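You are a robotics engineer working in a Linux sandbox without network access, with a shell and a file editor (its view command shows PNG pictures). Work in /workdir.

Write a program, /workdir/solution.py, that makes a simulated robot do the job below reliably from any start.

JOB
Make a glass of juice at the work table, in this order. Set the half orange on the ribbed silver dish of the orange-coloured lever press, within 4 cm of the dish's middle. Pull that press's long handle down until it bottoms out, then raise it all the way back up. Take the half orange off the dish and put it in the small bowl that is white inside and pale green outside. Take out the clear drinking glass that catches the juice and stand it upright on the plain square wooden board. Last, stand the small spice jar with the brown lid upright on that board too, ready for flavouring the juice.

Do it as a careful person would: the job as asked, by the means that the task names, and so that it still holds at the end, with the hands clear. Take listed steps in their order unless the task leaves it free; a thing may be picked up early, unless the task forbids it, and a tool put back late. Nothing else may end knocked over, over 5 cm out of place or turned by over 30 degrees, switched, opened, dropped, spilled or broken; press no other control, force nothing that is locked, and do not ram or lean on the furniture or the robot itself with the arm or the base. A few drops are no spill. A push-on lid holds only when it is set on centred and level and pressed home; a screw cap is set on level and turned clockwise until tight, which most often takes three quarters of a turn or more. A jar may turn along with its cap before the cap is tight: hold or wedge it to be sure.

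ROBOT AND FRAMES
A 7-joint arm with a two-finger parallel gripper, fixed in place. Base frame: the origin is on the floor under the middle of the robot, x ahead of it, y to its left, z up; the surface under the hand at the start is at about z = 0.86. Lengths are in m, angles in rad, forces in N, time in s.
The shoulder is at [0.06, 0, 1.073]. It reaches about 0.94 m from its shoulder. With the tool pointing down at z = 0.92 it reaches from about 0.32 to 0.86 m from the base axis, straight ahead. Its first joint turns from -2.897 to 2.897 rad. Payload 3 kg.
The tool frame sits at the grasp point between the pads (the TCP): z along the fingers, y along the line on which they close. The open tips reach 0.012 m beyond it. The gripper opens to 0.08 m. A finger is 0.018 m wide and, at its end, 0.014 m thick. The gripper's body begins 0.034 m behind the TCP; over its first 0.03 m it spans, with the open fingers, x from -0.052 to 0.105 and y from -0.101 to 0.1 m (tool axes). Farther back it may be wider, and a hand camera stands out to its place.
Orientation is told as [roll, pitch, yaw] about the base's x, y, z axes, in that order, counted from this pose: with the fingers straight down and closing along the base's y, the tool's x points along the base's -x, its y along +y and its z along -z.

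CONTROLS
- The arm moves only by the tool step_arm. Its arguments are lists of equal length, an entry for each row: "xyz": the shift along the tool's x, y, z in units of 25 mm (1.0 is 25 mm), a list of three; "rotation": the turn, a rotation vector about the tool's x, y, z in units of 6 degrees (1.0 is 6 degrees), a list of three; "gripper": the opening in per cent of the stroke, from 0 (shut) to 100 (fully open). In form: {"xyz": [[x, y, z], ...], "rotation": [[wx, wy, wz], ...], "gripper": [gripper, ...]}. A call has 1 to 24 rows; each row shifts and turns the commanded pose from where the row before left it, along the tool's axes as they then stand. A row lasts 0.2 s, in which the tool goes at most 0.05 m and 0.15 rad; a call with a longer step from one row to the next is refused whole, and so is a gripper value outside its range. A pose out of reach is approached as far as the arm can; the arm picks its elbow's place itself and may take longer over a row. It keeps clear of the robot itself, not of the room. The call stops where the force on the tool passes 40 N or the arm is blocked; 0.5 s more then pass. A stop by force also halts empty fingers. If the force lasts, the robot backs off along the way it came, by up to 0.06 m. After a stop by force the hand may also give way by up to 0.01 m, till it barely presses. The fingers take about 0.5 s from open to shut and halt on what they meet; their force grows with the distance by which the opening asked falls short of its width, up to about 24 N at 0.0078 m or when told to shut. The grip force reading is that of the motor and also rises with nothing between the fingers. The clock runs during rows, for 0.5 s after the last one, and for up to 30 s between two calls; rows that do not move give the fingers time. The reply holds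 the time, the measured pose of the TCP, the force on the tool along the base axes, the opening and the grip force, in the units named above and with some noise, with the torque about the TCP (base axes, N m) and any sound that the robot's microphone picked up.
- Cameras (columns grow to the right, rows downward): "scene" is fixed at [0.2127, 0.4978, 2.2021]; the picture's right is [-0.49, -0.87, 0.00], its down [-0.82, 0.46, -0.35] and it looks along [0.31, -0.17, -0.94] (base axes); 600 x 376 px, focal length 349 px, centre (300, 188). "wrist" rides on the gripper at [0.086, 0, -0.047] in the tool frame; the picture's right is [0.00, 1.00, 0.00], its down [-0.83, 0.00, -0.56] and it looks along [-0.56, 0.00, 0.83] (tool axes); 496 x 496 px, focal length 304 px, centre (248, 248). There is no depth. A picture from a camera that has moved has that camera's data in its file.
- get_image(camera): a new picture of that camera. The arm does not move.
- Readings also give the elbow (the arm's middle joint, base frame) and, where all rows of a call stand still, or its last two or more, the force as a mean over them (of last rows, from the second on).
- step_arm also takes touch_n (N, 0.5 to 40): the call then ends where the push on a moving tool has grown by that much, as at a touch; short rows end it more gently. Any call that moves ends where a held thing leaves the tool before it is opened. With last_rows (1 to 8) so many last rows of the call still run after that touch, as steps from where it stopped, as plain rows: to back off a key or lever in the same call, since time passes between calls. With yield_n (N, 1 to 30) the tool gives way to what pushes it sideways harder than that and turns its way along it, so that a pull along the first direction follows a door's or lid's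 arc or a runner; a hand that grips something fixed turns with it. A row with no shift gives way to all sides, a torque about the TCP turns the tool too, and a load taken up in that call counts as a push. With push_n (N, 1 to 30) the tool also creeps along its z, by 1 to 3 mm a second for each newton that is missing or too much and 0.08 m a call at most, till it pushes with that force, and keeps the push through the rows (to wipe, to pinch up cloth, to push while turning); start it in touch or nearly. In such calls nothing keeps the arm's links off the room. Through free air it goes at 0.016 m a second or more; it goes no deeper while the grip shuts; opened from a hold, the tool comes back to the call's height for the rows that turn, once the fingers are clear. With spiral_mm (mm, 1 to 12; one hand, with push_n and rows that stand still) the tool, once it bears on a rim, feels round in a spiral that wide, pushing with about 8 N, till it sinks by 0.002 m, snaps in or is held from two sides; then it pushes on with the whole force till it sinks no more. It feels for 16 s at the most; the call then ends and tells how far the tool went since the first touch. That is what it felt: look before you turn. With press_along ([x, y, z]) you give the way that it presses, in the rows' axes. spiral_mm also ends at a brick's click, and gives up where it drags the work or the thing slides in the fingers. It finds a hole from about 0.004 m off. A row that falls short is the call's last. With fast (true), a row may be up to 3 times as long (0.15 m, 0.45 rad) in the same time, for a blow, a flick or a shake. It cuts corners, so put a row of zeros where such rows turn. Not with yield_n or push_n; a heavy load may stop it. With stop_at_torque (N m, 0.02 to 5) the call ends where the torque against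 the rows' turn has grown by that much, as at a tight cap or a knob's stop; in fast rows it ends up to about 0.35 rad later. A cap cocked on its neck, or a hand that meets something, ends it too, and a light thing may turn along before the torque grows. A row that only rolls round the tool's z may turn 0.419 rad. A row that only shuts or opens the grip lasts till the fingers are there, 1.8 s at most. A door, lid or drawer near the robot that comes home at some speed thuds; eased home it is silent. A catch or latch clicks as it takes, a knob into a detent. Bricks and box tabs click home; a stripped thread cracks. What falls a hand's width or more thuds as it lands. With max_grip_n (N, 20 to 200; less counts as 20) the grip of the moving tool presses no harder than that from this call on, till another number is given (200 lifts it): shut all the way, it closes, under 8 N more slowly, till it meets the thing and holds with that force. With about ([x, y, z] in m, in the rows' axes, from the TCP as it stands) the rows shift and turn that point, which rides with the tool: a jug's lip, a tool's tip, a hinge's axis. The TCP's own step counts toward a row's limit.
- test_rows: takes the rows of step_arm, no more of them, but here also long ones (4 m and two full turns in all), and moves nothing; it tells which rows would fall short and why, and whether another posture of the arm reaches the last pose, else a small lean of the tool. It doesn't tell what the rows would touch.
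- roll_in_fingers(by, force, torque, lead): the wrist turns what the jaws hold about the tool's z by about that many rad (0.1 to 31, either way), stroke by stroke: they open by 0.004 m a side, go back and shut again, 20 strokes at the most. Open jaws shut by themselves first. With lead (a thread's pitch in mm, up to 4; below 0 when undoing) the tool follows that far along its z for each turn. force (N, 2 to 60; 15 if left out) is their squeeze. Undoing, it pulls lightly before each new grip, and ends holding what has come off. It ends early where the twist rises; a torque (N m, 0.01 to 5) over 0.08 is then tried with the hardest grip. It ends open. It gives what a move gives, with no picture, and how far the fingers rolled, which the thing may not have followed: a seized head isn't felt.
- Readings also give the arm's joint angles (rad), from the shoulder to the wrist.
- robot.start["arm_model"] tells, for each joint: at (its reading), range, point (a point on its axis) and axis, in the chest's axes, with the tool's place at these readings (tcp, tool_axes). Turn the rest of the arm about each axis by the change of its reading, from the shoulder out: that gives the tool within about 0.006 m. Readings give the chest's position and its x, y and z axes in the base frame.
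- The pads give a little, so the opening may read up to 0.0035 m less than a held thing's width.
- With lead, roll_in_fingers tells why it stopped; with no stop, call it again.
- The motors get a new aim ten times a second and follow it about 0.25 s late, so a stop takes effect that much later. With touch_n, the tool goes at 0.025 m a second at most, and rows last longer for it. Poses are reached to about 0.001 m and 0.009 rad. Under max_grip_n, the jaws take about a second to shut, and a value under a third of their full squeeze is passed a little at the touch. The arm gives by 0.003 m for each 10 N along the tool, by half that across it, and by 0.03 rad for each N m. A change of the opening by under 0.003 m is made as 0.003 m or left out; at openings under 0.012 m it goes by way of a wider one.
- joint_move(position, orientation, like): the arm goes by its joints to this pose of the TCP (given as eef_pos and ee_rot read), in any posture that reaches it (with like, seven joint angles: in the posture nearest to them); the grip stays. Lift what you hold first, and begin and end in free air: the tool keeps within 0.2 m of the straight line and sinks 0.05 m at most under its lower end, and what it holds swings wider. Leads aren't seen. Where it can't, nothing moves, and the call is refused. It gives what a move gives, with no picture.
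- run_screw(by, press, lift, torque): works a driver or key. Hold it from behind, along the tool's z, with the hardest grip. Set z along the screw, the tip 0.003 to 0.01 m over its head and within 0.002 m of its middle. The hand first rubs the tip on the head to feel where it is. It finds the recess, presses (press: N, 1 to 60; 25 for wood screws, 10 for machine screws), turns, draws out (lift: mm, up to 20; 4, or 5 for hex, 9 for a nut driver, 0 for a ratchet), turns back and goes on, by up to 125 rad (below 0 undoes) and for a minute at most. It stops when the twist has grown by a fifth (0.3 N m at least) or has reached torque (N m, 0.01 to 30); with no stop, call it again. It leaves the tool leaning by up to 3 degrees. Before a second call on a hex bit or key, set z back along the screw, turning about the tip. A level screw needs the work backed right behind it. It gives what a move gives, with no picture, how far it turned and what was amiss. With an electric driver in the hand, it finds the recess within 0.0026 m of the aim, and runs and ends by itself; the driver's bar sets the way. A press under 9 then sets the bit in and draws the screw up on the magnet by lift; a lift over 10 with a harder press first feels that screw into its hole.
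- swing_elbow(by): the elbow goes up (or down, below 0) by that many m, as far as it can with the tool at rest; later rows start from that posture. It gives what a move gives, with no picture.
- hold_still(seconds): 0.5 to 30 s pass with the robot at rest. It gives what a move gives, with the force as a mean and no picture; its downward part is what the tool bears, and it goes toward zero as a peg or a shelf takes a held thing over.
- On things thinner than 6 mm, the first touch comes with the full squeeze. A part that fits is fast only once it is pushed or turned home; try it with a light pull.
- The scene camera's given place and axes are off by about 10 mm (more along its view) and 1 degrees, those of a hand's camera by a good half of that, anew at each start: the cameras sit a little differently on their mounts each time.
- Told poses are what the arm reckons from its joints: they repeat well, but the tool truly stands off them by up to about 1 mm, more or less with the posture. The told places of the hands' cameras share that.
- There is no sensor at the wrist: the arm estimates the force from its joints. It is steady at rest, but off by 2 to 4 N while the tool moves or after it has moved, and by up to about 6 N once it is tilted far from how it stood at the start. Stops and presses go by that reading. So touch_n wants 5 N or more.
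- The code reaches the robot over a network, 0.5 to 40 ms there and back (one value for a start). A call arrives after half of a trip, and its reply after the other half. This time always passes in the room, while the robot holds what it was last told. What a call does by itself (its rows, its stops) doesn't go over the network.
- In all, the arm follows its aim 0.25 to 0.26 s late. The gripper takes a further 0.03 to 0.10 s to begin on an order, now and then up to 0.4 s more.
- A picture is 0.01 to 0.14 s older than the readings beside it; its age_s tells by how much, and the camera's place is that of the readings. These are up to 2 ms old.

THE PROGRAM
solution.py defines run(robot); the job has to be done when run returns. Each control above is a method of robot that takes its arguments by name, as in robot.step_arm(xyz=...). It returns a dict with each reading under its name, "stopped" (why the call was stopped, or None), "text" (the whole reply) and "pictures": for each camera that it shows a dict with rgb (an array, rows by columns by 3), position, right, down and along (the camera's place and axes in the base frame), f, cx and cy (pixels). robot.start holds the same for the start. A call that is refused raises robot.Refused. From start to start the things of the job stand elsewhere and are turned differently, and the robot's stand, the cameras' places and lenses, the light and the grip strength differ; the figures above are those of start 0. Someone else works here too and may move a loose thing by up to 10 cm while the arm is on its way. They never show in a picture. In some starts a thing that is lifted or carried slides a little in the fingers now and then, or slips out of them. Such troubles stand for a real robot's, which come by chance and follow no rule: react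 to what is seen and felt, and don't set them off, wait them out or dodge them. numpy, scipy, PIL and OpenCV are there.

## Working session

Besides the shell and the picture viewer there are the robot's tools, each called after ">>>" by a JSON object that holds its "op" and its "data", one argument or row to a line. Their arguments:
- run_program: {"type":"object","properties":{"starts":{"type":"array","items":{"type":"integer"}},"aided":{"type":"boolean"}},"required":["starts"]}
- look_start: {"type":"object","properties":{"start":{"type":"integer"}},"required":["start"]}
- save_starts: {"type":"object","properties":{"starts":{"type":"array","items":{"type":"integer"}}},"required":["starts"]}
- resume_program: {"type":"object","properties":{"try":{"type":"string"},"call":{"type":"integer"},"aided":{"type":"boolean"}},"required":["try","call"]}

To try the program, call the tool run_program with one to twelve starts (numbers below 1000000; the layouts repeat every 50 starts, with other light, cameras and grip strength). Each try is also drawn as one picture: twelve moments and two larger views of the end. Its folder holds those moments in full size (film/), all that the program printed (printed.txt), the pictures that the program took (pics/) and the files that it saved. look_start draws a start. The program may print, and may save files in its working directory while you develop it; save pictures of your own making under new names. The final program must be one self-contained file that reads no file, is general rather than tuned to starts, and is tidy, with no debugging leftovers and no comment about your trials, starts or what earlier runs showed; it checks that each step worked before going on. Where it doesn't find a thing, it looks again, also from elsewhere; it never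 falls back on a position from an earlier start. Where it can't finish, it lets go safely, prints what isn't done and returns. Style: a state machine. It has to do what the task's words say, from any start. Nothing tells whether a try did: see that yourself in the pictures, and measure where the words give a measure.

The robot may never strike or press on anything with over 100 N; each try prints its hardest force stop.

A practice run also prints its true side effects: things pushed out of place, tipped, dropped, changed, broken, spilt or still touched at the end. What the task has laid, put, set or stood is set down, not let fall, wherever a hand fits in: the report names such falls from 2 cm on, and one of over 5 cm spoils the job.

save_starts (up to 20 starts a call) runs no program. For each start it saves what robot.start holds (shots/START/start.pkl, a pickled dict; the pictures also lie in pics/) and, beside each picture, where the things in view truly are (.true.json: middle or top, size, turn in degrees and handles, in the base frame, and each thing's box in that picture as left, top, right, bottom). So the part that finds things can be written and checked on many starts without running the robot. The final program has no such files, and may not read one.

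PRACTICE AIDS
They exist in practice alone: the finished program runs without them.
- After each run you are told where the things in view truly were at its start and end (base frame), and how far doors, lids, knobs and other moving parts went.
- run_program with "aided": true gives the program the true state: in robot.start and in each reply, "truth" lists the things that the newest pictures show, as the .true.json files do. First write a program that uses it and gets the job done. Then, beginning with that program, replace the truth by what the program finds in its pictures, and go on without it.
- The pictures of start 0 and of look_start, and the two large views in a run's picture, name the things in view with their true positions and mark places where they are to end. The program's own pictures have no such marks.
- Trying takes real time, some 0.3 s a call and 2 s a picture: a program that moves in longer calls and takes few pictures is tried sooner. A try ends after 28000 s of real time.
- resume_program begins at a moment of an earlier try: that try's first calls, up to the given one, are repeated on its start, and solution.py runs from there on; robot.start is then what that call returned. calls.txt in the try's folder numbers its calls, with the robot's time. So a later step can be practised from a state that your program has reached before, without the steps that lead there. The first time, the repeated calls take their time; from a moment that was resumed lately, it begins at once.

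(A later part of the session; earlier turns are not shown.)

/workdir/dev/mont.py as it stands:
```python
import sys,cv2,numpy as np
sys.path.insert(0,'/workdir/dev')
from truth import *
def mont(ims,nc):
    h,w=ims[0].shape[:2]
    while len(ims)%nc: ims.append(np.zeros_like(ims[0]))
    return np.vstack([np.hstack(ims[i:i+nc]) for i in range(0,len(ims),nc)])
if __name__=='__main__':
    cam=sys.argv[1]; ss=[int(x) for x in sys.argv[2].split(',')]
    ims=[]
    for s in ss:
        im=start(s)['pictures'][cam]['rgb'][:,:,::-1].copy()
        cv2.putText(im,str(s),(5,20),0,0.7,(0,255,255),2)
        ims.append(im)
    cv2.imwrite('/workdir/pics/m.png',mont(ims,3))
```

```bash
cd /workdir && cat src/p6_hands* && cat src/p4_eyes* && cat dev/hook.py
```

```text
# ---------------------------------------------------------------------------------------------
# Looking at things, taking them and setting them down
# ---------------------------------------------------------------------------------------------
def triple(middle):
    """Three poses a few centimetres apart, whose pictures give depth."""
    return [middle.shifted(-0.05 * compass(middle.heading + np.pi / 2)), middle,
            middle.shifted(0.05 * compass(middle.heading))]


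class Worker:
    """The skills that the job is made of. Each raises Trouble where it fails."""

    def __init__(self, robot):
        self.arm = Arm(robot)
        self.room = Room()
        self.places = self.room.places
        self.eyes = Eyes(self.arm, self.room)
        self.planner = Planner(self.arm, self.room)
        self.trail = []         # the poses by which the hand came in from free air
        self.missing = []       # things that have to be looked for
        self.doubted = {}       # where things were thought to be when a poor view set off a search
        self.held = None
        self.level_pitch = 0.0  # the hand's pitch at which the held thing is the right way up
        self.grip_height = 0.0  # of the grip above the held thing's foot, at that pitch
        self.taken_by = []      # the poses by which the held thing was reached

    # ----- moving ----------------------------------------------------------------------------
    def move(self, poses, to_touch=False, **options):
        """Moves through poses. A thing that has only shifted in the fingers is carried on."""
        arm = self.arm
        for _ in range(3):
            first, stopped = arm.pose, arm.travel(poses, **options)
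            if self.held and not arm.holds_something():
                raise Trouble(f"the {self.held} has left the fingers")
            if not stopped or to_touch and "left the tool" not in stopped:
                return
            if "left the tool" not in stopped:
                raise Blocked(stopped)
            way = [first] + poses
            poses = poses[np.argmin([np.linalg.norm(a.point - arm.point) + np.linalg.norm(b.point - arm.point)
                                     - np.linalg.norm(a.point - b.point) for a, b in zip(way, poses)]):]
        raise Trouble(stopped)

    def go_to_best(self, options, without=()):
        """Goes by a free way to the first pose of the best of the (approach, penalty) options."""
        approach, way = self.planner.choose(*zip(*options), without)
        try:
            self.move(way, stride=self.planner.stride)
        except Blocked:
            self.planner.blocked = np.r_[self.planner.blocked, [self.arm.point]]
            raise
        return approach

    def go_to(self, pose):
        self.go_to_best([([pose, pose], 0)])

    def close_in(self, pose, **options):
        """Moves on among things and remembers the way back."""
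        self.trail.append(self.arm.pose)
        self.move([pose], **options)

    def back_out(self):
        try:
            if self.trail:
                self.move(self.trail[::-1], stride=0.018)
            self.trail = []
        except Trouble:
            self.trail = self.trail[:self.arm.nearest(self.trail) + 1]
            raise

    # ----- looking ---------------------------------------------------------------------------
    def views_from(self, poses):
        views = []
        for pose in poses:
            self.move([pose])
            views.append(self.eyes.look())
        return views

    def sweep(self, bearings, radius):
        """Triples of views from high above the table."""
        stations = [triple(Pose.for_camera(ARM_AXIS + radius * compass(heading) + 1.44 * UP,
                                           heading + 170 * DEG, 136 * DEG))
                    for heading in np.array(bearings) * DEG]
        if bearing(self.arm.point) < 0:
            stations.reverse()
        if len(self.room.points):
            self.go_to(stations[0][0])
        return [self.views_from(station) for station in stations]

    def look_at(self, point, avoid=()):
        """A triple of views of a point and what is round it, from none of the headings to avoid."""
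        pitches = [self.taken_by[-1].pitch] if self.held else np.array([105, 130, 150]) * DEG
        options = []
        for turn, pitch in product(np.arange(-105, 200, 20) * DEG, pitches):
            heading = bearing(point) + turn
            sight = Pose(point, heading, pitch - 20 * DEG).axes[:, 2]
            used = sum(np.cos(heading - other) > 0.6 for other in avoid)
            options.append((triple(Pose.for_camera(point - 0.42 * sight, heading, pitch)), 3 * used))
        views = self.views_from(self.go_to_best(options))
        self.eyes.measure_depth(views)
        return views

    def miss(self, name):
        self.missing.append(name)
        raise Trouble(f"the {name} is not where it was")

    def see(self, name, *views):
        """Renews a thing's place from views of it and tells by how much that has changed."""
        place, belief = self.eyes.recheck(name, views)
        if belief < 1:
            self.doubt(name)
            return np.zeros(3)
        shift = place.point - self.places[name].point
        self.room.note(name, place)
        return shift

    def watch(self, name):
        """A glance from close by, where only part of the thing may show, that it is still there."""
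        view = self.eyes.look()
        place, belief = self.eyes.recheck(name, [view])
        if belief < 0.7 or gap(place.point, self.places[name].point) > 0.012:
            self.doubt(name)
        return view

    def doubt(self, name):
        """A poor view sets off a search, but not again if that bears the thing's place out."""
        point = self.places[name].point
        if name not in self.doubted or gap(self.doubted[name], point) > 0.012:
            self.doubted[name] = point
            self.miss(name)

    def arrive(self, name, options, without=()):
        """Goes to where work on a thing begins and aims the rest of the approach by a look at it."""
        approach = self.go_to_best(options, without)
        shift = self.see(name, self.eyes.look())
        if np.linalg.norm(shift) > 0.015:
            raise Trouble(f"the {name} has shifted")
        return [pose.shifted(shift) for pose in approach[1:]]

    # ----- handling --------------------------------------------------------------------------
    def grasp(self, name, force, widths):
        """Closes on a thing at the hand's present pose."""
        arm, place = self.arm, self.places[name]
        arm.set_opening(0.0, max_grip_n=force)
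        if not widths[0] < arm.width < widths[1]:
            self.miss(name)
        arm.load = np.array([(*(place.holds([ahead, 0, z]) - arm.point) @ arm.axes, 0.9 * radius)
                             for ahead, radius, _, top in Room.SHAPES[place.kind(name)]
                             for z in np.linspace(radius / 2, top - radius / 2, 3)])
        self.held, self.level_pitch, self.grip_height = name, arm.pose.pitch, arm.point[2] - place.point[2]
        self.taken_by = self.trail + [arm.pose]
        del self.places[name]

    def set_down(self, pose, deeper):
        """Lowers the held thing until it stands, slowly from where it may touch if it has slid."""
        self.close_in(pose.shifted(0.02 * UP), stride=0.012)
        self.close_in(pose.shifted(-deeper * UP), to_touch=True, stride=0.0012, touch_n=6)

    def let_go(self, foot, opening=STROKE):
        self.arm.set_opening(opening)
        self.room.note(self.held, Place(foot))
        self.held, self.doubted, self.arm.load = None, {}, NO_LOAD


class Eyes:
    """Takes pictures with the hand camera and finds things in them."""
    TABLE_MIDDLE, TABLE_SPAN = np.array([0.5, 0.0, TABLE]), (0.55, 0.95)

    def __init__(self, arm, room):
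        self.arm, self.room = arm, room
        told = arm.robot.start["pictures"]["wrist"]["position"]
        self.offset = at_height(arm.point + arm.axes @ CAMERA_IN_TOOL - told, 0)
        self.error = np.zeros(6)
        self.table_tone = None

    def look(self):
        arm = self.arm
        picture = arm.robot.get_image(camera="wrist")["pictures"]["wrist"]
        view = View(picture, arm.point, arm.axes, arm.width, self.offset)
        view.remount(self.error)
        if len(arm.load):
            around = unit([way for way in product((-1, 0, 1), repeat=3) if any(way)])
            hull = np.concatenate([middle + 1.25 * radius * around for *middle, radius in arm.load])
            view.hide(arm.point + hull @ arm.axes.T)
        return view

    def calibrate(self, triples):
        """Learns how the camera sits on its mount and how it renders the table's colour."""
        views = [view for triple in triples for view in triple]
        self.error = mount_error(views)
        for view in views:
            view.remount(self.error)
        tones = []
        for view in map(self.measure_depth, triples):
            on_table = view.points[np.abs(view.points[:, 2] - TABLE) < 0.006]
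            columns, rows = np.int32(view.project(on_table)).clip(0, len(view.tones) - 1).T
            tones.append(view.tones[rows, columns])
        self.table_tone = np.median(np.concatenate(tones), 0)

    def measure_depth(self, triple):
        triple[1].points = levelled(stereo_points(triple[1], triple[::2]))
        return triple[1]

    def colour_fit(self, colour, points, views):
        """How well, from 0 to 1, the views show a colour at these points."""
        tones, seen = map(np.array, zip(*(view.at(view.tones, view.project(points[None])) for view in views)))
        return (likeness(colour, tones - self.table_tone) * seen).sum() / max(seen.sum(), 1)

    def further_sign(self, name, views, place):
        """From 0 to 1: that spice shows in what is taken for the fallen jar."""
        if place.kind(name) != "fallen jar":
            return 1.0
        return self.colour_fit(SPICE_COLOUR, place.holds(LYING_SPICE), views)

    def judge(self, name, views, guess, least_shown=0.2):
        """The best place for a thing near a guess, and the belief in it: 1 is enough."""
        looks = LOOKS[guess.kind(name)]
        whole = guess.holds(np.concatenate(looks.parts))
        views = [view for view in views if view.shows(whole) > least_shown]
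        if not views:
            return guess, 0.0
        place, support = fit(views, looks.parts, guess, looks.swing)
        colour = self.colour_fit(looks.colour, place.holds(within(looks.rim)), views)
        colour *= self.further_sign(name, views, place)
        return place, support / looks.support * min(1.0, 0.7 + 0.6 * colour)

    def guesses(self, name, views, middle, span):
        """Places round a given one at which the views seem to show a thing."""
        looks = LOOKS[middle.kind(name)]

        def footed(point):
            return at_height(point, TABLE if name == "press" else self.room.ground(point))

        def merit(place):
            support = edge_support(views, looks.parts[1:2], place, NO_SHIFT, 0.005)[0]
            return support + self.further_sign(name, views, place)

        points = likely_points(looks, views, footed(middle.point), span, self.table_tone)
        points = [footed(point) for point in points] + (self.room.seats() if name == "orange" else [])
        if not looks.swing:
            return [Place(point, 0.0, middle.fallen) for point in points]
        headings = np.arange(-180, 180, 3) * DEG
        return [max((Place(point, heading, middle.fallen) for heading in headings), key=merit)
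                for point in points]

    def best_board(self, views, middle, span):
        """The board's place and the belief in it, whatever of the job stands on it."""
        things = [place.holds(np.concatenate(LOOKS[place.kind(name)].parts) * [1.25, 1.25, 1.05])
                  for name, place in self.room.places.items() if name in ("glass", "jar")]
        return likely_board([view.without(things) for view in views], middle.point, span)

    def find(self, name, views, near=None):
        """Where a thing is, round its known place or anywhere on the table; None if not seen."""
        middle, span = (near, (0.25, 0.25)) if near else (Place(self.TABLE_MIDDLE), self.TABLE_SPAN)
        if name == "board":
            place, belief = self.best_board(views, middle, span)
        else:
            guesses = [near] if near else []
            for fallen in (False, True) if f"fallen {name}" in LOOKS else (False,):
                guesses += self.guesses(name, views, replace(middle, fallen=fallen), span)
            # From straight above, a standing thing may look much like a fallen one.
            place, belief = max((self.judge(name, views, guess, 0.6) for guess in guesses),
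                                key=lambda judged: judged[1] - 0.18 * judged[0].fallen)
        return place if belief >= 1 else None

    def recheck(self, name, views):
        """A thing's best place near its known one and the belief in that, which is none if the
        views show the thing clearly better in another place."""
        known, span = self.room.places[name], (0.12, 0.12)
        if name == "board":
            return self.best_board(views, known, span)
        place, belief = self.judge(name, views, known)
        for guess in self.guesses(name, views, place, span):
            rival, rival_belief = self.judge(name, views, guess)
            if gap(rival.point, place.point) > 0.025 and rival_belief > max(1.15, belief + 0.2):
                return place, 0.0
        return place, belief

    def lever_angle(self, view):
        """How far the press's lever is pulled forward, by where its cup shows."""
        def support(angle):
            cup = HINGE + Rotation.from_euler("y", -angle).apply(CUP_RIM)
            return edge_support([view], [cup], self.room.places["press"], NO_SHIFT, 0.002)[0]
        return max(np.arange(0, 31, 2) * DEG, key=support)

    def sees_orange_in_bowl(self, views):
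        return self.colour_fit(ORANGE_COLOUR, self.room.places["bowl"].holds(within(BOWL_RIM)), views) > 0.15

# ---- development hooks
import pickle, traceback, sys, time as _time
NAMES={'press':'citrus press dish','orange':'orange half','bowl':'muesli bowl','jar':'spice jar','board':'fruit board','glass':'juice glass'}
REC=[]; TRUE={}; JOB=[]; LOG=[]; STATE=['']; NOTES=[]
def true_place(name):
    t=TRUE.get(NAMES[name])
    if t is None: return None
    if name=='press': return Place(at_height(t['top'],TABLE),(t['yaw']+90)*DEG)
    if name=='board': return Place(at_height(t['top'],BOARD_TOP),t['yaw']*DEG)
    return Place(at_height(t['centre'],t['foot_top_z'][0]))
def _truth(reply):
    for t in reply.get('truth') or []:
        if t['name']=='fruit board' and 'top' not in t: continue
        TRUE[t['name']]=dict(t)
_read=Arm.read
def read(self,reply):
    _read(self,reply); _truth(reply); self.t=reply['t']; self.reply=reply
    LOG.append((self.t,STATE[0],self.point,self.force,self.width,self.grip_force,self.stopped,self.joints,{k:(v.get('centre'),v.get('tilt'),v.get('now')) for k,v in TRUE.items()}))
    if self.stopped and 'changed by' not in self.stopped: print('  stop',STATE[0],self.t,self.point.round(3),self.force,self.width,self.stopped[:50])
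Arm.read=read
class _Robot:
    def __init__(s,r): s._r=r
    def __getattr__(s,n): return getattr(s._r,n)
    def get_image(s,**k):
        reply=s._r.get_image(**k); _truth(reply); j=JOB[0]; a=j.arm
        REC.append(dict(tag=STATE[0],pic=reply['pictures']['wrist'],p=a.point,R=a.axes,q=a.joints,w=a.width,load=a.load,truth=[dict(t) for t in TRUE.values()],t=a.t,held=j.held,places={k:(p.point.copy(),p.heading,p.fallen) for k,p in j.places.items()}))
        return reply
def _err(name,place):
    t=true_place(name)
    return round(gap(t.point,place.point)*1000) if t and place else -1
_recheck=Eyes.recheck
def recheck(self,name,views):
    p,b=_recheck(self,name,views); who=sys._getframe(1).f_code.co_name
    NOTES.append((len(REC)-1,STATE[0],who,name,round(float(b),2),_err(name,p)))
    if who=='see' and (b<1.1 or _err(name,p)>8) or b<0.85: print('  ',*NOTES[-1])
    return p,b
Eyes.recheck=recheck
_lever=Eyes.lever_angle
def lever(self,view):
    a=_lever(self,view); NOTES.append((len(REC)-1,STATE[0],'lever','',round(a/DEG),0))
    if a>0: print('  ',*NOTES[-1])
    return a
Eyes.lever_angle=lever
_find=Eyes.find
def find(self,name,views,near=None):
    p=_find(self,name,views,near); b=(self.best_board(views,p,(0.02,0.02)) if name=='board' else self.judge(name,views,p))[1] if p else 0
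    NOTES.append((len(REC)-1,STATE[0],'find',name,round(float(b),2),_err(name,p)))
    if b<1.15 or _err(name,p)>8 or STATE[0]=='search': print('  ',*NOTES[-1],'fallen' if p and p.fallen else '')
    return p
Eyes.find=find
_choose=Planner.choose
def choose(self,approaches,*a):
    t0=_time.process_time(); r=_choose(self,approaches,*a); p=r[0][0]; NOTES.append((len(REC)-1,STATE[0],'plan','',round(_time.process_time()-t0,1),round(self.last[0])))
    if self.last[0]>8: print('  plan',STATE[0],'turn',round((unwound(p)-bearing(p.point))/DEG),'pitch',round(p.pitch/DEG),' '.join('%.3f'%x for x in self.last))
    return r
Planner.choose=choose
def _state(n):
    f=getattr(Job,n)
    def g(self):
        STATE[0]=n; return f(self)
    g.__name__=n; setattr(Job,n,g)
for n in 'survey search recover give_up take_orange load_press squeeze fill_bowl take_glass stand_glass take_jar stand_jar final_check'.split(): _state(n)
def run(robot):
    job=Job(_Robot(robot)); JOB.append(job)
    try: job.run()
    finally: pickle.dump(REC,open('rec.pkl','wb')); pickle.dump((LOG,NOTES,job.eyes.error,job.eyes.offset,job.eyes.table_tone,job.room.points),open('log.pkl','wb'))
```

>>> {"op": "run_program", "data": {
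  "starts": [20,43,17,2,37,28,48,9],
  "aided": true
}}

```text
start 20: the program ran to its end; ended at 762 s after 548 calls; force stops 0; side effects: citrus press was pushed out of place; picture: runs/035_start20/film.png
truly, at the start (base frame, m): orange half middle [0.317, 0.091, 0.878], turned -6.0 degrees; citrus press dish top [0.605, 0.18, 1.029], turned -90.0 degrees; citrus press lever middle [0.726, 0.18, 1.212], turned to -0.0 degrees (shut 0.0, open 106.0); muesli bowl middle [0.791, 0.091, 0.89], turned 180.0 degrees; juice glass middle [0.605, 0.18, 0.924], turned 90.0 degrees; fruit board top [0.336, 0.634, 0.871], turned 3.0 degrees; spice jar middle [0.298, -0.106, 0.903], turned -58.0 degrees
truly, at the end (base frame, m): orange half middle [0.794, 0.094, 0.9], turned 131.0 degrees; citrus press dish top [0.656, 0.206, 1.029], turned -92.0 degrees; citrus press lever middle [0.778, 0.202, 1.212], turned to -0.0 degrees (shut 0.0, open 106.0); muesli bowl middle [0.791, 0.091, 0.89], turned 180.0 degrees; juice glass middle [0.656, 0.206, 0.924], turned 88.0 degrees; fruit board top [0.336, 0.634, 0.871], turned 3.0 degrees; spice jar middle [0.298, -0.106, 0.903], turned -58.0 degrees
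truly, parts that move: citrus press lever turns from 0 (shut) to 106 (open) degrees: -0 at the start, -0 to 96.4 on the way, -0 at the end; oat flaker crank turns from 0 (shut) to 360 (open) degrees: 0 at the start, 0 to 0 on the way, 0 at the end; churn crank turns from 0 (shut) to 360 (open) degrees: -0 at the start, -0 to -0 on the way, -0 at the end; nutcracker lever turns from 0 (shut) to 106 (open) degrees: -0 at the start, -0 to -0 on the way, -0 at the end; churn paddle turns from 0 (shut) to 360 (open) degrees: -0 at the start, -0 to -0 on the way, -0 at the end
   17 load_press see press 0.0 74
load_press: the press is not where it was
   20 search find press 1.51 3 
   21 take_orange see orange 0.44 175
take_orange: the orange is not where it was
   24 search find orange 1.39 6 
   25 take_orange see orange 0.89 8
take_orange: the orange is not where it was
   28 search find orange 1.32 3 
   29 take_orange see orange 0.92 6
   37 fill_bowl watch bowl 0.64 1
fill_bowl: the bowl is not where it was
   40 search find bowl 1.79 3 
   42 fill_bowl watch bowl 0.63 1
   44 take_glass see glass 0.0 48
take_glass: the glass is not where it was
   47 search find glass 0.0 -1 
   50 search find glass 0.0 -1 
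   53 search find glass 0.0 -1 
   71 search find glass 0.0 -1 
   86 search find glass 0.0 -1 
search: the glass is nowhere to be seen
   89 search find glass 0.0 -1 
   92 search find glass 0.0 -1 
   95 search find glass 0.0 -1 
   113 search find glass 0.0 -1 
   128 search find glass 0.0 -1 
search: the glass is nowhere to be seen
   131 search find glass 0.0 -1 
   134 search find glass 0.0 -1 
   137 search find glass 0.0 -1 
   155 search find glass 0.0 -1 
   170 search find glass 0.0 -1 
search: the glass is nowhere to be seen
   173 search find glass 0.0 -1 
   176 search find glass 0.0 -1 
   179 search find glass 0.0 -1 
   197 search find glass 0.0 -1 
   212 search find glass 0.0 -1 
search: the glass is nowhere to be seen
Not done: standing the glass on the board, standing the jar on the board, the final check

start 43: the program ran to its end; ended at 277 s after 150 calls; force stops 0; side effects: none; picture: runs/035_start43/film.png
truly, at the start (base frame, m): orange half middle [0.49, 0.13, 0.878], turned -10.0 degrees; citrus press dish top [0.605, 0.28, 1.029], turned -90.0 degrees; citrus press lever middle [0.726, 0.28, 1.212], turned to -0.0 degrees (shut 0.0, open 106.0); muesli bowl middle [0.757, 0.007, 0.89], turned -113.0 degrees; juice glass middle [0.605, 0.28, 0.924], turned 90.0 degrees; fruit board top [0.356, 0.586, 0.871], turned -164.0 degrees; spice jar middle [0.457, -0.002, 0.903], turned -83.0 degrees
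truly, at the end (base frame, m): orange half middle [0.751, 0.007, 0.901], turned -116.0 degrees; citrus press dish top [0.606, 0.283, 1.029], turned -91.0 degrees; citrus press lever middle [0.728, 0.28, 1.212], turned to -0.0 degrees (shut 0.0, open 106.0); muesli bowl middle [0.757, 0.007, 0.89], turned -113.0 degrees; juice glass middle [0.37, 0.627, 0.92], turned 164.0 degrees; fruit board top [0.356, 0.586, 0.871], turned -165.0 degrees; spice jar middle [0.324, 0.541, 0.915], turned 11.0 degrees; lid middle [0.324, 0.541, 0.954], turned 11.0 degrees; fruit board middle [0.356, 0.586, 0.866], turned -165.0 degrees; walnut middle [0.584, 0.544, 0.88], turned 91.0 degrees; walnut middle [0.578, 0.496, 0.881], turned 90.0 degrees; walnut middle [0.578, 0.584, 0.88], turned 90.0 degrees; walnut middle [0.623, 0.54, 0.881], turned 90.0 degrees; walnut middle [0.614, 0.494, 0.877], turned 98.0 degrees; nut tray middle [0.6, 0.54, 0.87], turned 90.0 degrees; walnut middle [0.631, 0.578, 0.878], turned 80.0 degrees
truly, parts that move: citrus press lever turns from 0 (shut) to 106 (open) degrees: -0 at the start, -0 to 96.4 on the way, -0 at the end; oat flaker crank turns from 0 (shut) to 360 (open) degrees: 0 at the start, 0 to 0 on the way, 0 at the end; churn crank turns from 0 (shut) to 360 (open) degrees: -0 at the start, -0 to -0 on the way, -0 at the end; nutcracker lever turns from 0 (shut) to 106 (open) degrees: -0 at the start, -0 to -0 on the way, -0 at the end; churn paddle turns from 0 (shut) to 360 (open) degrees: -0 at the start, -0 to -0 on the way, -0 at the end
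   29 stand_glass see board 1.48 10

start 17: the program ran to its end; ended at 278 s after 149 calls; force stops 0; side effects: orange half was let fall 2 cm into its place; picture: runs/035_start17/film.png
truly, at the start (base frame, m): orange half middle [0.462, 0.048, 0.878], turned 169.0 degrees; citrus press dish top [0.605, 0.23, 1.029], turned -90.0 degrees; citrus press lever middle [0.726, 0.23, 1.212], turned to -0.0 degrees (shut 0.0, open 106.0); muesli bowl middle [0.793, -0.043, 0.89], turned -19.0 degrees; juice glass middle [0.605, 0.23, 0.924], turned 90.0 degrees; fruit board top [0.362, 0.564, 0.871], turned 170.0 degrees; spice jar middle [0.486, -0.097, 0.903], turned 87.0 degrees
truly, at the end (base frame, m): orange half middle [0.795, -0.045, 0.9], turned 49.0 degrees; citrus press dish top [0.606, 0.232, 1.029], turned -90.0 degrees; citrus press lever middle [0.727, 0.232, 1.212], turned to -0.0 degrees (shut 0.0, open 106.0); muesli bowl middle [0.793, -0.043, 0.89], turned -19.0 degrees; juice glass middle [0.39, 0.603, 0.92], turned 162.0 degrees; fruit board top [0.362, 0.564, 0.871], turned 170.0 degrees; spice jar middle [0.369, 0.515, 0.915], turned 144.0 degrees; lid middle [0.369, 0.515, 0.954], turned 144.0 degrees; walnut middle [0.578, 0.534, 0.88], turned 90.0 degrees; fruit board middle [0.362, 0.564, 0.866], turned 170.0 degrees; walnut middle [0.583, 0.495, 0.88], turned 91.0 degrees; walnut middle [0.578, 0.446, 0.881], turned 90.0 degrees; walnut middle [0.623, 0.49, 0.881], turned 90.0 degrees; nut tray middle [0.6, 0.49, 0.87], turned 90.0 degrees; walnut middle [0.631, 0.528, 0.878], turned 80.0 degrees; walnut middle [0.614, 0.444, 0.877], turned 98.0 degrees
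truly, parts that move: citrus press lever turns from 0 (shut) to 106 (open) degrees: -0 at the start, -0 to 96.4 on the way, -0 at the end; oat flaker crank turns from 0 (shut) to 360 (open) degrees: 0 at the start, 0 to 0 on the way, 0 at the end; churn crank turns from 0 (shut) to 360 (open) degrees: -0 at the start, -0 to -0 on the way, -0 at the end; nutcracker lever turns from 0 (shut) to 106 (open) degrees: -0 at the start, -0 to -0 on the way, -0 at the end; churn paddle turns from 0 (shut) to 360 (open) degrees: -0 at the start, -0 to -0 on the way, -0 at the end

start 2: the program ran to its end; ended at 276 s after 147 calls; force stops 0; side effects: orange half was let fall 2 cm into its place; picture: runs/035_start2/film.png
truly, at the start (base frame, m): orange half middle [0.3, 0.206, 0.878], turned -1.0 degrees; citrus press dish top [0.605, 0.28, 1.029], turned -90.0 degrees; citrus press lever middle [0.726, 0.28, 1.212], turned to -0.0 degrees (shut 0.0, open 106.0); muesli bowl middle [0.801, 0.091, 0.89], turned -22.0 degrees; juice glass middle [0.605, 0.28, 0.924], turned 90.0 degrees; fruit board top [0.372, 0.567, 0.871], turned 24.0 degrees; spice jar middle [0.597, 0.138, 0.903], turned 118.0 degrees
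truly, at the end (base frame, m): orange half middle [0.805, 0.09, 0.9], turned 19.0 degrees; citrus press dish top [0.605, 0.28, 1.029], turned -90.0 degrees; citrus press lever middle [0.726, 0.28, 1.212], turned to -0.0 degrees (shut 0.0, open 106.0); muesli bowl middle [0.801, 0.091, 0.89], turned -22.0 degrees; juice glass middle [0.403, 0.614, 0.92], turned 150.0 degrees; fruit board top [0.372, 0.567, 0.871], turned 24.0 degrees; spice jar middle [0.356, 0.532, 0.915], turned 90.0 degrees; lid middle [0.356, 0.532, 0.954], turned 90.0 degrees; walnut middle [0.584, 0.544, 0.88], turned 91.0 degrees; walnut middle [0.578, 0.584, 0.88], turned 90.0 degrees; walnut middle [0.578, 0.496, 0.881], turned 90.0 degrees; fruit board middle [0.372, 0.567, 0.866], turned 24.0 degrees; walnut middle [0.623, 0.54, 0.881], turned 90.0 degrees; walnut middle [0.614, 0.494, 0.877], turned 98.0 degrees; nut tray middle [0.6, 0.54, 0.87], turned 90.0 degrees; walnut middle [0.631, 0.578, 0.878], turned 80.0 degrees
truly, parts that move: citrus press lever turns from 0 (shut) to 106 (open) degrees: -0 at the start, -0 to 96.4 on the way, -0 at the end; oat flaker crank turns from 0 (shut) to 360 (open) degrees: 0 at the start, 0 to 0 on the way, 0 at the end; churn crank turns from 0 (shut) to 360 (open) degrees: -0 at the start, -0 to -0 on the way, -0 at the end; nutcracker lever turns from 0 (shut) to 106 (open) degrees: -0 at the start, -0 to -0 on the way, -0 at the end; churn paddle turns from 0 (shut) to 360 (open) degrees: -0 at the start, -0 to -0 on the way, -0 at the end
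   14 survey find board 1.36 10 
   18 squeeze lever  2 0
   29 stand_glass see board 1.42 10

start 37: the program ran to its end; ended at 305 s after 170 calls; force stops 0; side effects: none; picture: runs/035_start37/film.png
truly, at the start (base frame, m): orange half middle [0.302, 0.357, 0.878], turned -72.0 degrees; citrus press dish top [0.605, 0.33, 1.029], turned -90.0 degrees; citrus press lever middle [0.726, 0.33, 1.212], turned to -0.0 degrees (shut 0.0, open 106.0); muesli bowl middle [0.687, 0.06, 0.89], turned -80.0 degrees; juice glass middle [0.605, 0.33, 0.924], turned 90.0 degrees; fruit board top [0.393, 0.664, 0.871], turned 103.0 degrees; spice jar middle [0.452, 0.011, 0.903], turned -12.0 degrees
truly, at the end (base frame, m): orange half middle [0.687, 0.06, 0.9], turned -76.0 degrees; citrus press dish top [0.605, 0.33, 1.029], turned -90.0 degrees; citrus press lever middle [0.726, 0.33, 1.212], turned to -0.0 degrees (shut 0.0, open 106.0); muesli bowl middle [0.687, 0.06, 0.89], turned -80.0 degrees; juice glass middle [0.409, 0.704, 0.92], turned 169.0 degrees; fruit board top [0.393, 0.664, 0.871], turned 103.0 degrees; spice jar middle [0.364, 0.618, 0.915], turned 80.0 degrees; lid middle [0.364, 0.618, 0.954], turned 80.0 degrees; fruit board middle [0.393, 0.664, 0.866], turned 103.0 degrees; walnut middle [0.583, 0.595, 0.88], turned 91.0 degrees; walnut middle [0.578, 0.634, 0.88], turned 90.0 degrees; walnut middle [0.578, 0.546, 0.881], turned 90.0 degrees; nut tray middle [0.6, 0.59, 0.87], turned 90.0 degrees; walnut middle [0.623, 0.59, 0.881], turned 90.0 degrees; walnut middle [0.614, 0.544, 0.877], turned 98.0 degrees
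truly, parts that move: citrus press lever turns from 0 (shut) to 106 (open) degrees: -0 at the start, -0 to 96.3 on the way, -0 at the end; oat flaker crank turns from 0 (shut) to 360 (open) degrees: 0 at the start, 0 to 0 on the way, 0 at the end; churn crank turns from 0 (shut) to 360 (open) degrees: -0 at the start, -0 to -0 on the way, -0 at the end; nutcracker lever turns from 0 (shut) to 106 (open) degrees: -0 at the start, -0 to -0 on the way, -0 at the end; churn paddle turns from 0 (shut) to 360 (open) degrees: -0 at the start, -0 to -0 on the way, -0 at the end
  stop take_orange 152.7 [0.574 0.329 1.082] [-1.5 -0.6 -0.1] 0.0432 stopped in row 5: the held thing left the tool; th
take_orange: the orange has left the fingers
   24 search find orange 1.49 1

start 28: the program ran to its end; ended at 277 s after 150 calls; force stops 0; side effects: none; picture: runs/035_start28/film.png
truly, at the start (base frame, m): orange half middle [0.346, -0.183, 0.878], turned 126.0 degrees; citrus press dish top [0.661, -0.265, 1.029], turned -135.0 degrees; citrus press lever middle [0.747, -0.351, 1.212], turned to -0.0 degrees (shut 0.0, open 106.0); muesli bowl middle [0.602, -0.409, 0.89], turned -129.0 degrees; juice glass middle [0.661, -0.265, 0.924], turned 45.0 degrees; fruit board top [0.697, 0.126, 0.871], turned -87.0 degrees; spice jar middle [0.131, -0.357, 0.903], turned 137.0 degrees
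truly, at the end (base frame, m): orange half middle [0.6, -0.41, 0.9], turned -128.0 degrees; citrus press dish top [0.667, -0.264, 1.029], turned -138.0 degrees; citrus press lever middle [0.749, -0.354, 1.212], turned to -0.0 degrees (shut 0.0, open 106.0); muesli bowl middle [0.603, -0.409, 0.89], turned -129.0 degrees; juice glass middle [0.74, 0.135, 0.92], turned 117.0 degrees; fruit board top [0.697, 0.126, 0.871], turned -87.0 degrees; spice jar middle [0.647, 0.124, 0.915], turned -175.0 degrees; lid middle [0.647, 0.124, 0.954], turned -175.0 degrees; fruit board middle [0.697, 0.126, 0.866], turned -87.0 degrees; walnut middle [0.795, -0.094, 0.881], turned 45.0 degrees; walnut middle [0.833, -0.063, 0.88], turned 46.0 degrees; walnut middle [0.857, -0.031, 0.88], turned 45.0 degrees; walnut middle [0.858, -0.094, 0.881], turned 45.0 degrees; walnut middle [0.819, -0.12, 0.877], turned 53.0 degrees; nut tray middle [0.841, -0.078, 0.87], turned 45.0 degrees; walnut middle [0.89, -0.073, 0.878], turned 35.0 degrees
truly, parts that move: citrus press lever turns from 0 (shut) to 106 (open) degrees: -0 at the start, -0 to 96.4 on the way, -0 at the end; oat flaker crank turns from 0 (shut) to 360 (open) degrees: 0 at the start, 0 to 0 on the way, 0 at the end; churn crank turns from 0 (shut) to 360 (open) degrees: -0 at the start, -0 to -0 on the way, -0 at the end; nutcracker lever turns from 0 (shut) to 106 (open) degrees: -0 at the start, -0 to -0 on the way, -0 at the end; churn paddle turns from 0 (shut) to 360 (open) degrees: -0 at the start, -0 to -0 on the way, -0 at the end
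   36 final_check see board 1.24 9

start 48: the program ran to its end; ended at 282 s after 149 calls; force stops 0; side effects: none; picture: runs/035_start48/film.png
truly, at the start (base frame, m): orange half middle [0.29, 0.172, 0.878], turned 143.0 degrees; citrus press dish top [0.605, 0.23, 1.029], turned -90.0 degrees; citrus press lever middle [0.726, 0.23, 1.212], turned to -0.0 degrees (shut 0.0, open 106.0); muesli bowl middle [0.637, -0.152, 0.89], turned 62.0 degrees; juice glass middle [0.605, 0.23, 0.924], turned 90.0 degrees; fruit board top [0.356, 0.573, 0.871], turned -151.0 degrees; spice jar middle [0.378, -0.132, 0.903], turned 146.0 degrees
truly, at the end (base frame, m): orange half middle [0.636, -0.152, 0.9], turned 175.0 degrees; citrus press dish top [0.606, 0.231, 1.029], turned -91.0 degrees; citrus press lever middle [0.727, 0.23, 1.212], turned to -0.0 degrees (shut 0.0, open 106.0); muesli bowl middle [0.636, -0.153, 0.89], turned 62.0 degrees; juice glass middle [0.384, 0.617, 0.92], turned 167.0 degrees; fruit board top [0.356, 0.573, 0.871], turned -151.0 degrees; spice jar middle [0.338, 0.535, 0.915], turned -99.0 degrees; lid middle [0.338, 0.535, 0.954], turned -99.0 degrees; fruit board middle [0.356, 0.573, 0.866], turned -151.0 degrees; walnut middle [0.578, 0.534, 0.88], turned 90.0 degrees; walnut middle [0.584, 0.494, 0.88], turned 91.0 degrees; walnut middle [0.578, 0.446, 0.881], turned 90.0 degrees; walnut middle [0.623, 0.49, 0.881], turned 90.0 degrees; nut tray middle [0.6, 0.49, 0.87], turned 90.0 degrees; walnut middle [0.631, 0.528, 0.878], turned 80.0 degrees; walnut middle [0.614, 0.444, 0.877], turned 98.0 degrees
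truly, parts that move: citrus press lever turns from 0 (shut) to 106 (open) degrees: -0 at the start, -0 to 96.5 on the way, -0 at the end; oat flaker crank turns from 0 (shut) to 360 (open) degrees: 0 at the start, 0 to 0 on the way, 0 at the end; churn crank turns from 0 (shut) to 360 (open) degrees: -0 at the start, -0 to -0 on the way, -0 at the end; nutcracker lever turns from 0 (shut) to 106 (open) degrees: -0 at the start, -0 to -0 on the way, -0 at the end; churn paddle turns from 0 (shut) to 360 (open) degrees: -0 at the start, -0 to -0 on the way, -0 at the end

start 9: the program ran to its end; ended at 344 s after 189 calls; force stops 8, the hardest at 46 N; side effects: none; picture: runs/035_start9/film.png
truly, at the start (base frame, m): orange half middle [0.293, 0.305, 0.878], turned 92.0 degrees; citrus press dish top [0.605, 0.33, 1.029], turned -90.0 degrees; citrus press lever middle [0.726, 0.33, 1.212], turned to -0.0 degrees (shut 0.0, open 106.0); muesli bowl middle [0.631, 0.163, 0.89], turned 76.0 degrees; juice glass middle [0.605, 0.33, 0.924], turned 90.0 degrees; fruit board top [0.382, 0.694, 0.871], turned 178.0 degrees; spice jar middle [0.349, 0.144, 0.903], turned 136.0 degrees
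truly, at the end (base frame, m): orange half middle [0.631, 0.162, 0.885], turned 42.0 degrees; citrus press dish top [0.606, 0.333, 1.029], turned -91.0 degrees; citrus press lever middle [0.728, 0.33, 1.212], turned to -0.0 degrees (shut 0.0, open 106.0); muesli bowl middle [0.631, 0.163, 0.89], turned 76.0 degrees; juice glass middle [0.39, 0.738, 0.92], turned 157.0 degrees; fruit board top [0.382, 0.694, 0.871], turned 177.0 degrees; spice jar middle [0.346, 0.15, 0.903], turned 141.0 degrees; lid middle [0.346, 0.15, 0.942], turned 141.0 degrees; citrus press middle [0.552, 0.334, 0.976], turned -91.0 degrees; oat flaker crank middle [0.769, -0.01, 1.026], turned to 0.0 degrees (shut 0.0, open 360.0)
truly, parts that move: citrus press lever turns from 0 (shut) to 106 (open) degrees: -0 at the start, -0 to 96.4 on the way, -0 at the end; oat flaker crank turns from 0 (shut) to 360 (open) degrees: 0 at the start, 0 to 0 on the way, 0 at the end; churn crank turns from 0 (shut) to 360 (open) degrees: -0 at the start, -0 to -0 on the way, -0 at the end; nutcracker lever turns from 0 (shut) to 106 (open) degrees: -0 at the start, -0 to -0 on the way, -0 at the end; churn paddle turns from 0 (shut) to 360 (open) degrees: -0 at the start, -0 to -0 on the way, -0 at the end
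range 156.8 [0.531 0.334 1.09 ] [ 1.1  2.2 -1.4] 0.0338 stopped in row 7: the held thing left the tool; th
take_orange: the orange has left the fingers
   24 search find orange 1.46 1 fallen
   34 stand_glass see board 1.51 11
  stop stand_jar 277.7 [0.325 0.696 0.97 ] [-0.5  3.5  4. ] 0.0357 stopped in row 3: the force on the tool passed its
stand_jar: stopped in row 3: the force on the tool passed its limit at 45 N (the readings are from after the stop); the commanded pose is now the measured one
  stop stand_jar 285.0 [0.325 0.695 0.97 ] [-1.4  2.7  4.3] 0.0357 stopped in row 3: the force on the tool passed its
stand_jar: stopped in row 3: the force on the tool passed its limit at 46 N (the readings are from after the stop); the commanded pose is now the measured one
  stop stand_jar 292.3 [0.325 0.695 0.97 ] [-0.3  2.6  4.6] 0.0357 stopped in row 3: the force on the tool passed its
stand_jar: stopped in row 3: the force on the tool passed its limit at 46 N (the readings are from after the stop); the commanded pose is now the measured one
  stop stand_jar 299.6 [0.324 0.695 0.97 ] [-3.1  0.4  3.1] 0.0357 stopped in row 3: the force on the tool passed its
stand_jar: stopped in row 3: the force on the tool passed its limit at 46 N (the readings are from after the stop); the commanded pose is now the measured one
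  stop stand_jar 306.9 [0.324 0.695 0.97 ] [-1.5  0.6  4.5] 0.0357 stopped in row 3: the force on the tool passed its
stand_jar: stopped in row 3: the force on the tool passed its limit at 46 N (the readings are from after the stop); the commanded pose is now the measured one
  stop stand_jar 314.2 [0.324 0.696 0.97 ] [-0.4  0.7  4. ] 0.0357 stopped in row 3: the force on the tool passed its
stand_jar: stopped in row 3: the force on the tool passed its limit at 46 N (the readings are from after the stop); the commanded pose is now the measured one
  stop stand_jar 320.4 [0.324 0.692 0.97 ] [-0.5  0.9 -0.3] 0.0357 stopped in row 5: the force on the tool passed its
stand_jar: stopped in row 5: the force on the tool passed its limit at 40 N (the readings are from after the stop); the commanded pose is now the measured one
  stop stand_jar 327.3 [0.324 0.696 0.97 ] [-1.   1.4  4.4] 0.0357 stopped in row 3: the force on the tool passed its
stand_jar: stopped in row 3: the force on the tool passed its limit at 46 N (the readings are from after the stop); the commanded pose is now the measured one
Not done: standing the jar on the board, the final check
```

View /workdir/runs/035_start20/film.png

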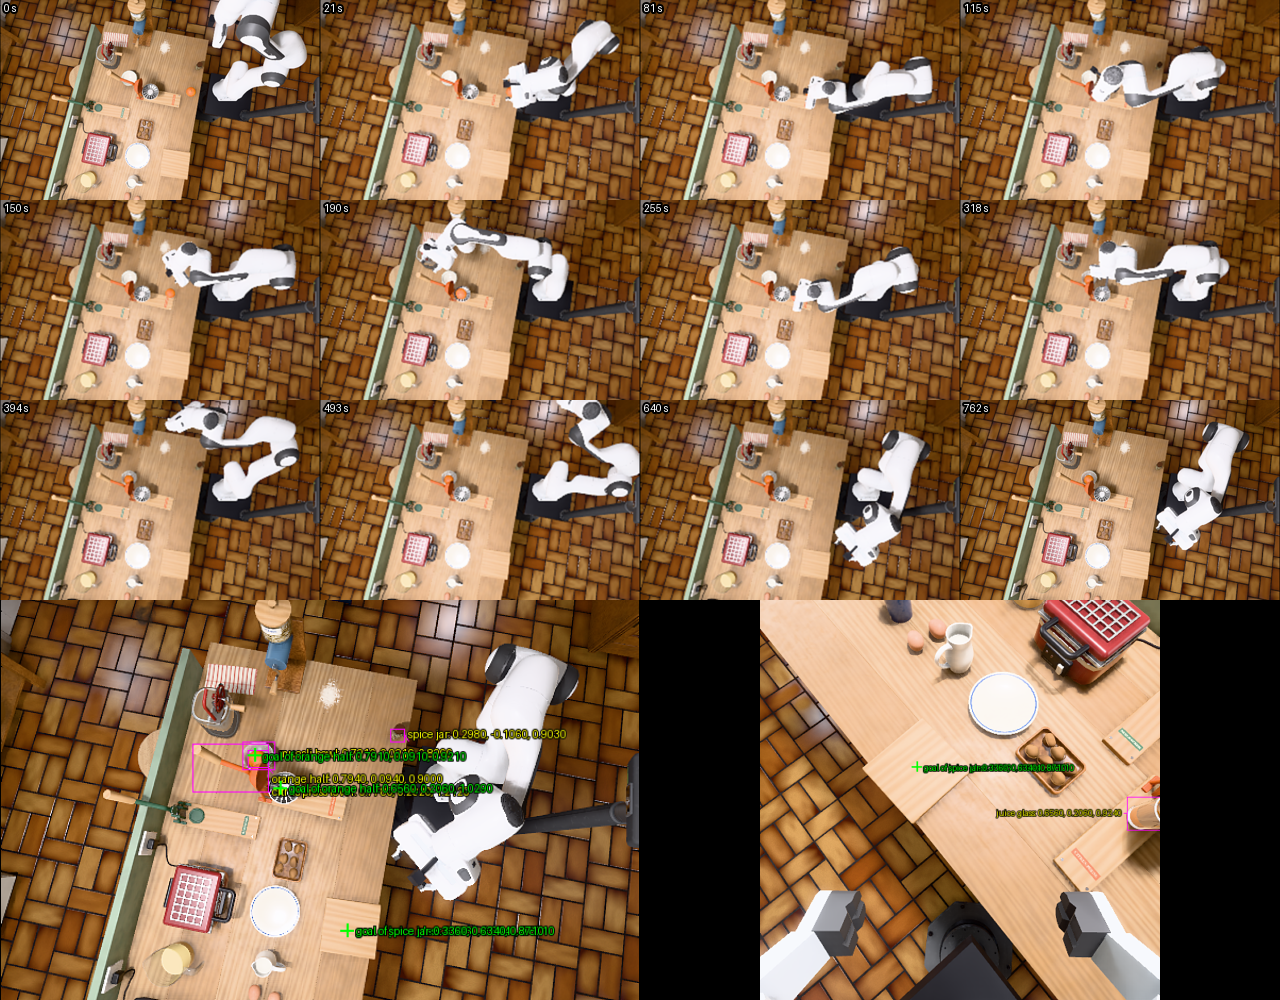

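```bash
cd /workdir && cat dev/rp.py dev/l3.py dev/l4.py; ls runs/035_start20 runs/035_start20/film; head -60 runs/035_start20/calls.txt | cut -c1-200
```

```text
# replay helpers for runs of the dev build
import sys,pickle,glob,types
sys.path.insert(0,'/workdir/dev')
for f in sorted(glob.glob('/workdir/src/p[1-7]*.py')): exec(compile(open(f).read(),f,'exec'))
from mont import mont
NAMES={'press':'citrus press dish','orange':'orange half','bowl':'muesli bowl','jar':'spice jar','board':'fruit board','glass':'juice glass'}
def true_place(r,name):
    t={t['name']:t for t in r['truth']}.get(NAMES[name])
    if t is None: return None
    if name=='press': return Place(at_height(t['top'],TABLE),(t['yaw']+90)*DEG)
    if name=='board': return Place(at_height(t['top'],BOARD_TOP),t['yaw']*DEG)
    return Place(at_height(t['centre'],t['foot_top_z'][0]))
class Run:
    def __init__(s,d):
        s.rec=pickle.load(open(f'/workdir/runs/{d}/rec.pkl','rb'))
        s.LOG,s.NOTES,err,off,tone,s.points=pickle.load(open(f'/workdir/runs/{d}/log.pkl','rb'))
        e=s.eyes=Eyes.__new__(Eyes); e.error,e.offset,e.table_tone=err,off,tone; e.room=s.room=Room()
    def view(s,k):
        r=s.rec[k]
        s.eyes.arm=types.SimpleNamespace(point=r['p'],axes=r['R'],width=r['w'],load=r['load'],robot=types.SimpleNamespace(get_image=lambda camera:{'pictures':{'wrist':r['pic']}}))
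        s.room.places.clear(); s.room.places.update({k:Place(p[0].copy(),*p[1:]) for k,p in r['places'].items()})
        return s.eyes.look()
def save(ims,nc): cv2.imwrite('/workdir/pics/m.png',mont(ims,nc))
import pickle,sys,glob,numpy as np
sys.path.insert(0,'/workdir')
N={'orange':'orange half','glass':'juice glass','jar':'spice jar'}
for d in sys.argv[1:]:
    L=pickle.load(open(d+'/log.pkl','rb'))[0]; out=[]; prev=None; t0=0
    for t,st,p,f,w,g,stop,q,tr in L:
        held=None
        for n,k in N.items():
            if k in tr and tr[k][0] and np.linalg.norm(np.array(tr[k][0])-p)<0.06 and g>5 and 0.03<w<0.074: held=n
        if held:
            c=np.array(tr[N[held]][0]); dz=p[2]-c[2]
            if prev is None or prev[0]!=held: t0=t; z0=p[2]
            elif abs(dz-prev[1])>0.0022 or abs(w-prev[2])>0.0008: out.append(f"{held[0]}:{st[:6]} +{t-t0:.0f}s h{(p[2]-z0)*100:.0f} dz{(dz-prev[1])*1000:.0f} w{prev[2]*1000:.1f}>{w*1000:.1f} t{tr[N[held]][1]}")
            prev=(held,dz,w)
        else:
            if prev and stop and 'left the' in stop: out.append(f"DROP {prev[0]} {st[:6]} +{t-t0:.0f}s h{(p[2]-z0)*100:.0f} w{prev[2]*1000:.1f}>{w*1000:.1f}")
            prev=None
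    out=[o for o in out if not ('fill_b' in o and 'DROP' not in o and abs(float(o.split('>')[1].split()[0])-float(o.split(' w')[1].split('>')[0]))<0.8)]
    print(d.split('/')[-1],' | '.join(out))
import pickle,sys,numpy as np
sys.path.insert(0,'/workdir')
seen=set()
for d in sys.argv[1:]:
    try: L=pickle.load(open(d+'/log.pkl','rb'))[0]
    except Exception as e: continue
    st0=d.split('start')[-1]
    if not(len(L) and len(L[0])==9): continue
    seen.add(st0); last={}
    for t,st,p,f,w,g,stop,q,tr in L:
        for k in ('orange half','juice glass','spice jar','muesli bowl','fruit board'):
            if k in tr and tr[k][0]:
                c=np.array(tr[k][0])
                if k in last:
                    c0,p0,g0=last[k]
                    if np.linalg.norm(c-c0)>0.015 and g<5 and g0<5 or k in('muesli bowl','fruit board') and np.linalg.norm(c-c0)>0.015:
                        if np.linalg.norm(p0-c0)>0.05 and st not in('search','recover'): print(d.split('/')[-1],k,st,round(t),'by',round(np.linalg.norm(c-c0),3),'hand',round(np.linalg.norm(p0-c0),2),round(np.linalg.norm(p-c0),2))
                last[k]=(c,p,g)
print(len(seen))
runs/035_start20:
calls.txt
film
film.png
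log.pkl
pics
printed.txt
rec.pkl
solution.py

runs/035_start20/film:
00_0s.png
01_21s.png
02_81s.png
03_115s.png
04_150s.png
05_190s.png
06_255s.png
07_318s.png
08_394s.png
09_493s.png
10_640s.png
11_762s.png
1 4.0 s step_arm
2 4.0 s get_image
3 5.2 s step_arm
4 5.2 s get_image
5 6.3 s step_arm
6 6.4 s get_image
7 9.0 s step_arm
8 9.0 s get_image
9 10.2 s step_arm
10 10.2 s get_image
11 11.3 s step_arm
12 11.4 s get_image
13 14.0 s step_arm
14 14.0 s get_image
15 15.2 s step_arm
16 15.2 s get_image
17 16.4 s step_arm
18 16.4 s get_image
19 18.9 s step_arm
20 19.0 s get_image
21 20.1 s step_arm
22 20.2 s get_image
23 21.4 s step_arm
24 21.4 s get_image
25 23.9 s step_arm
26 24.0 s get_image
27 25.1 s step_arm
28 25.2 s get_image
29 26.3 s step_arm
30 26.4 s get_image
31 52.4 s step_arm
32 57.7 s step_arm
33 60.5 s step_arm
34 60.5 s get_image
35 61.7 s step_arm
36 61.8 s get_image
37 64.5 s step_arm
38 66.5 s step_arm
39 67.2 s step_arm
40 68.2 s step_arm
41 74.0 s step_arm
42 74.8 s step_arm
43 76.2 s step_arm
44 77.6 s step_arm
45 78.8 s step_arm
46 81.3 s step_arm
47 85.1 s step_arm
48 86.5 s swing_elbow
49 86.6 s get_image
50 87.7 s step_arm
51 93.6 s step_arm
52 95.4 s step_arm
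53 96.1 s step_arm
54 96.2 s get_image
55 97.3 s step_arm
56 97.4 s get_image
57 98.5 s step_arm
58 98.5 s get_image
59 106.9 s step_arm
60 108.4 s step_arm
```

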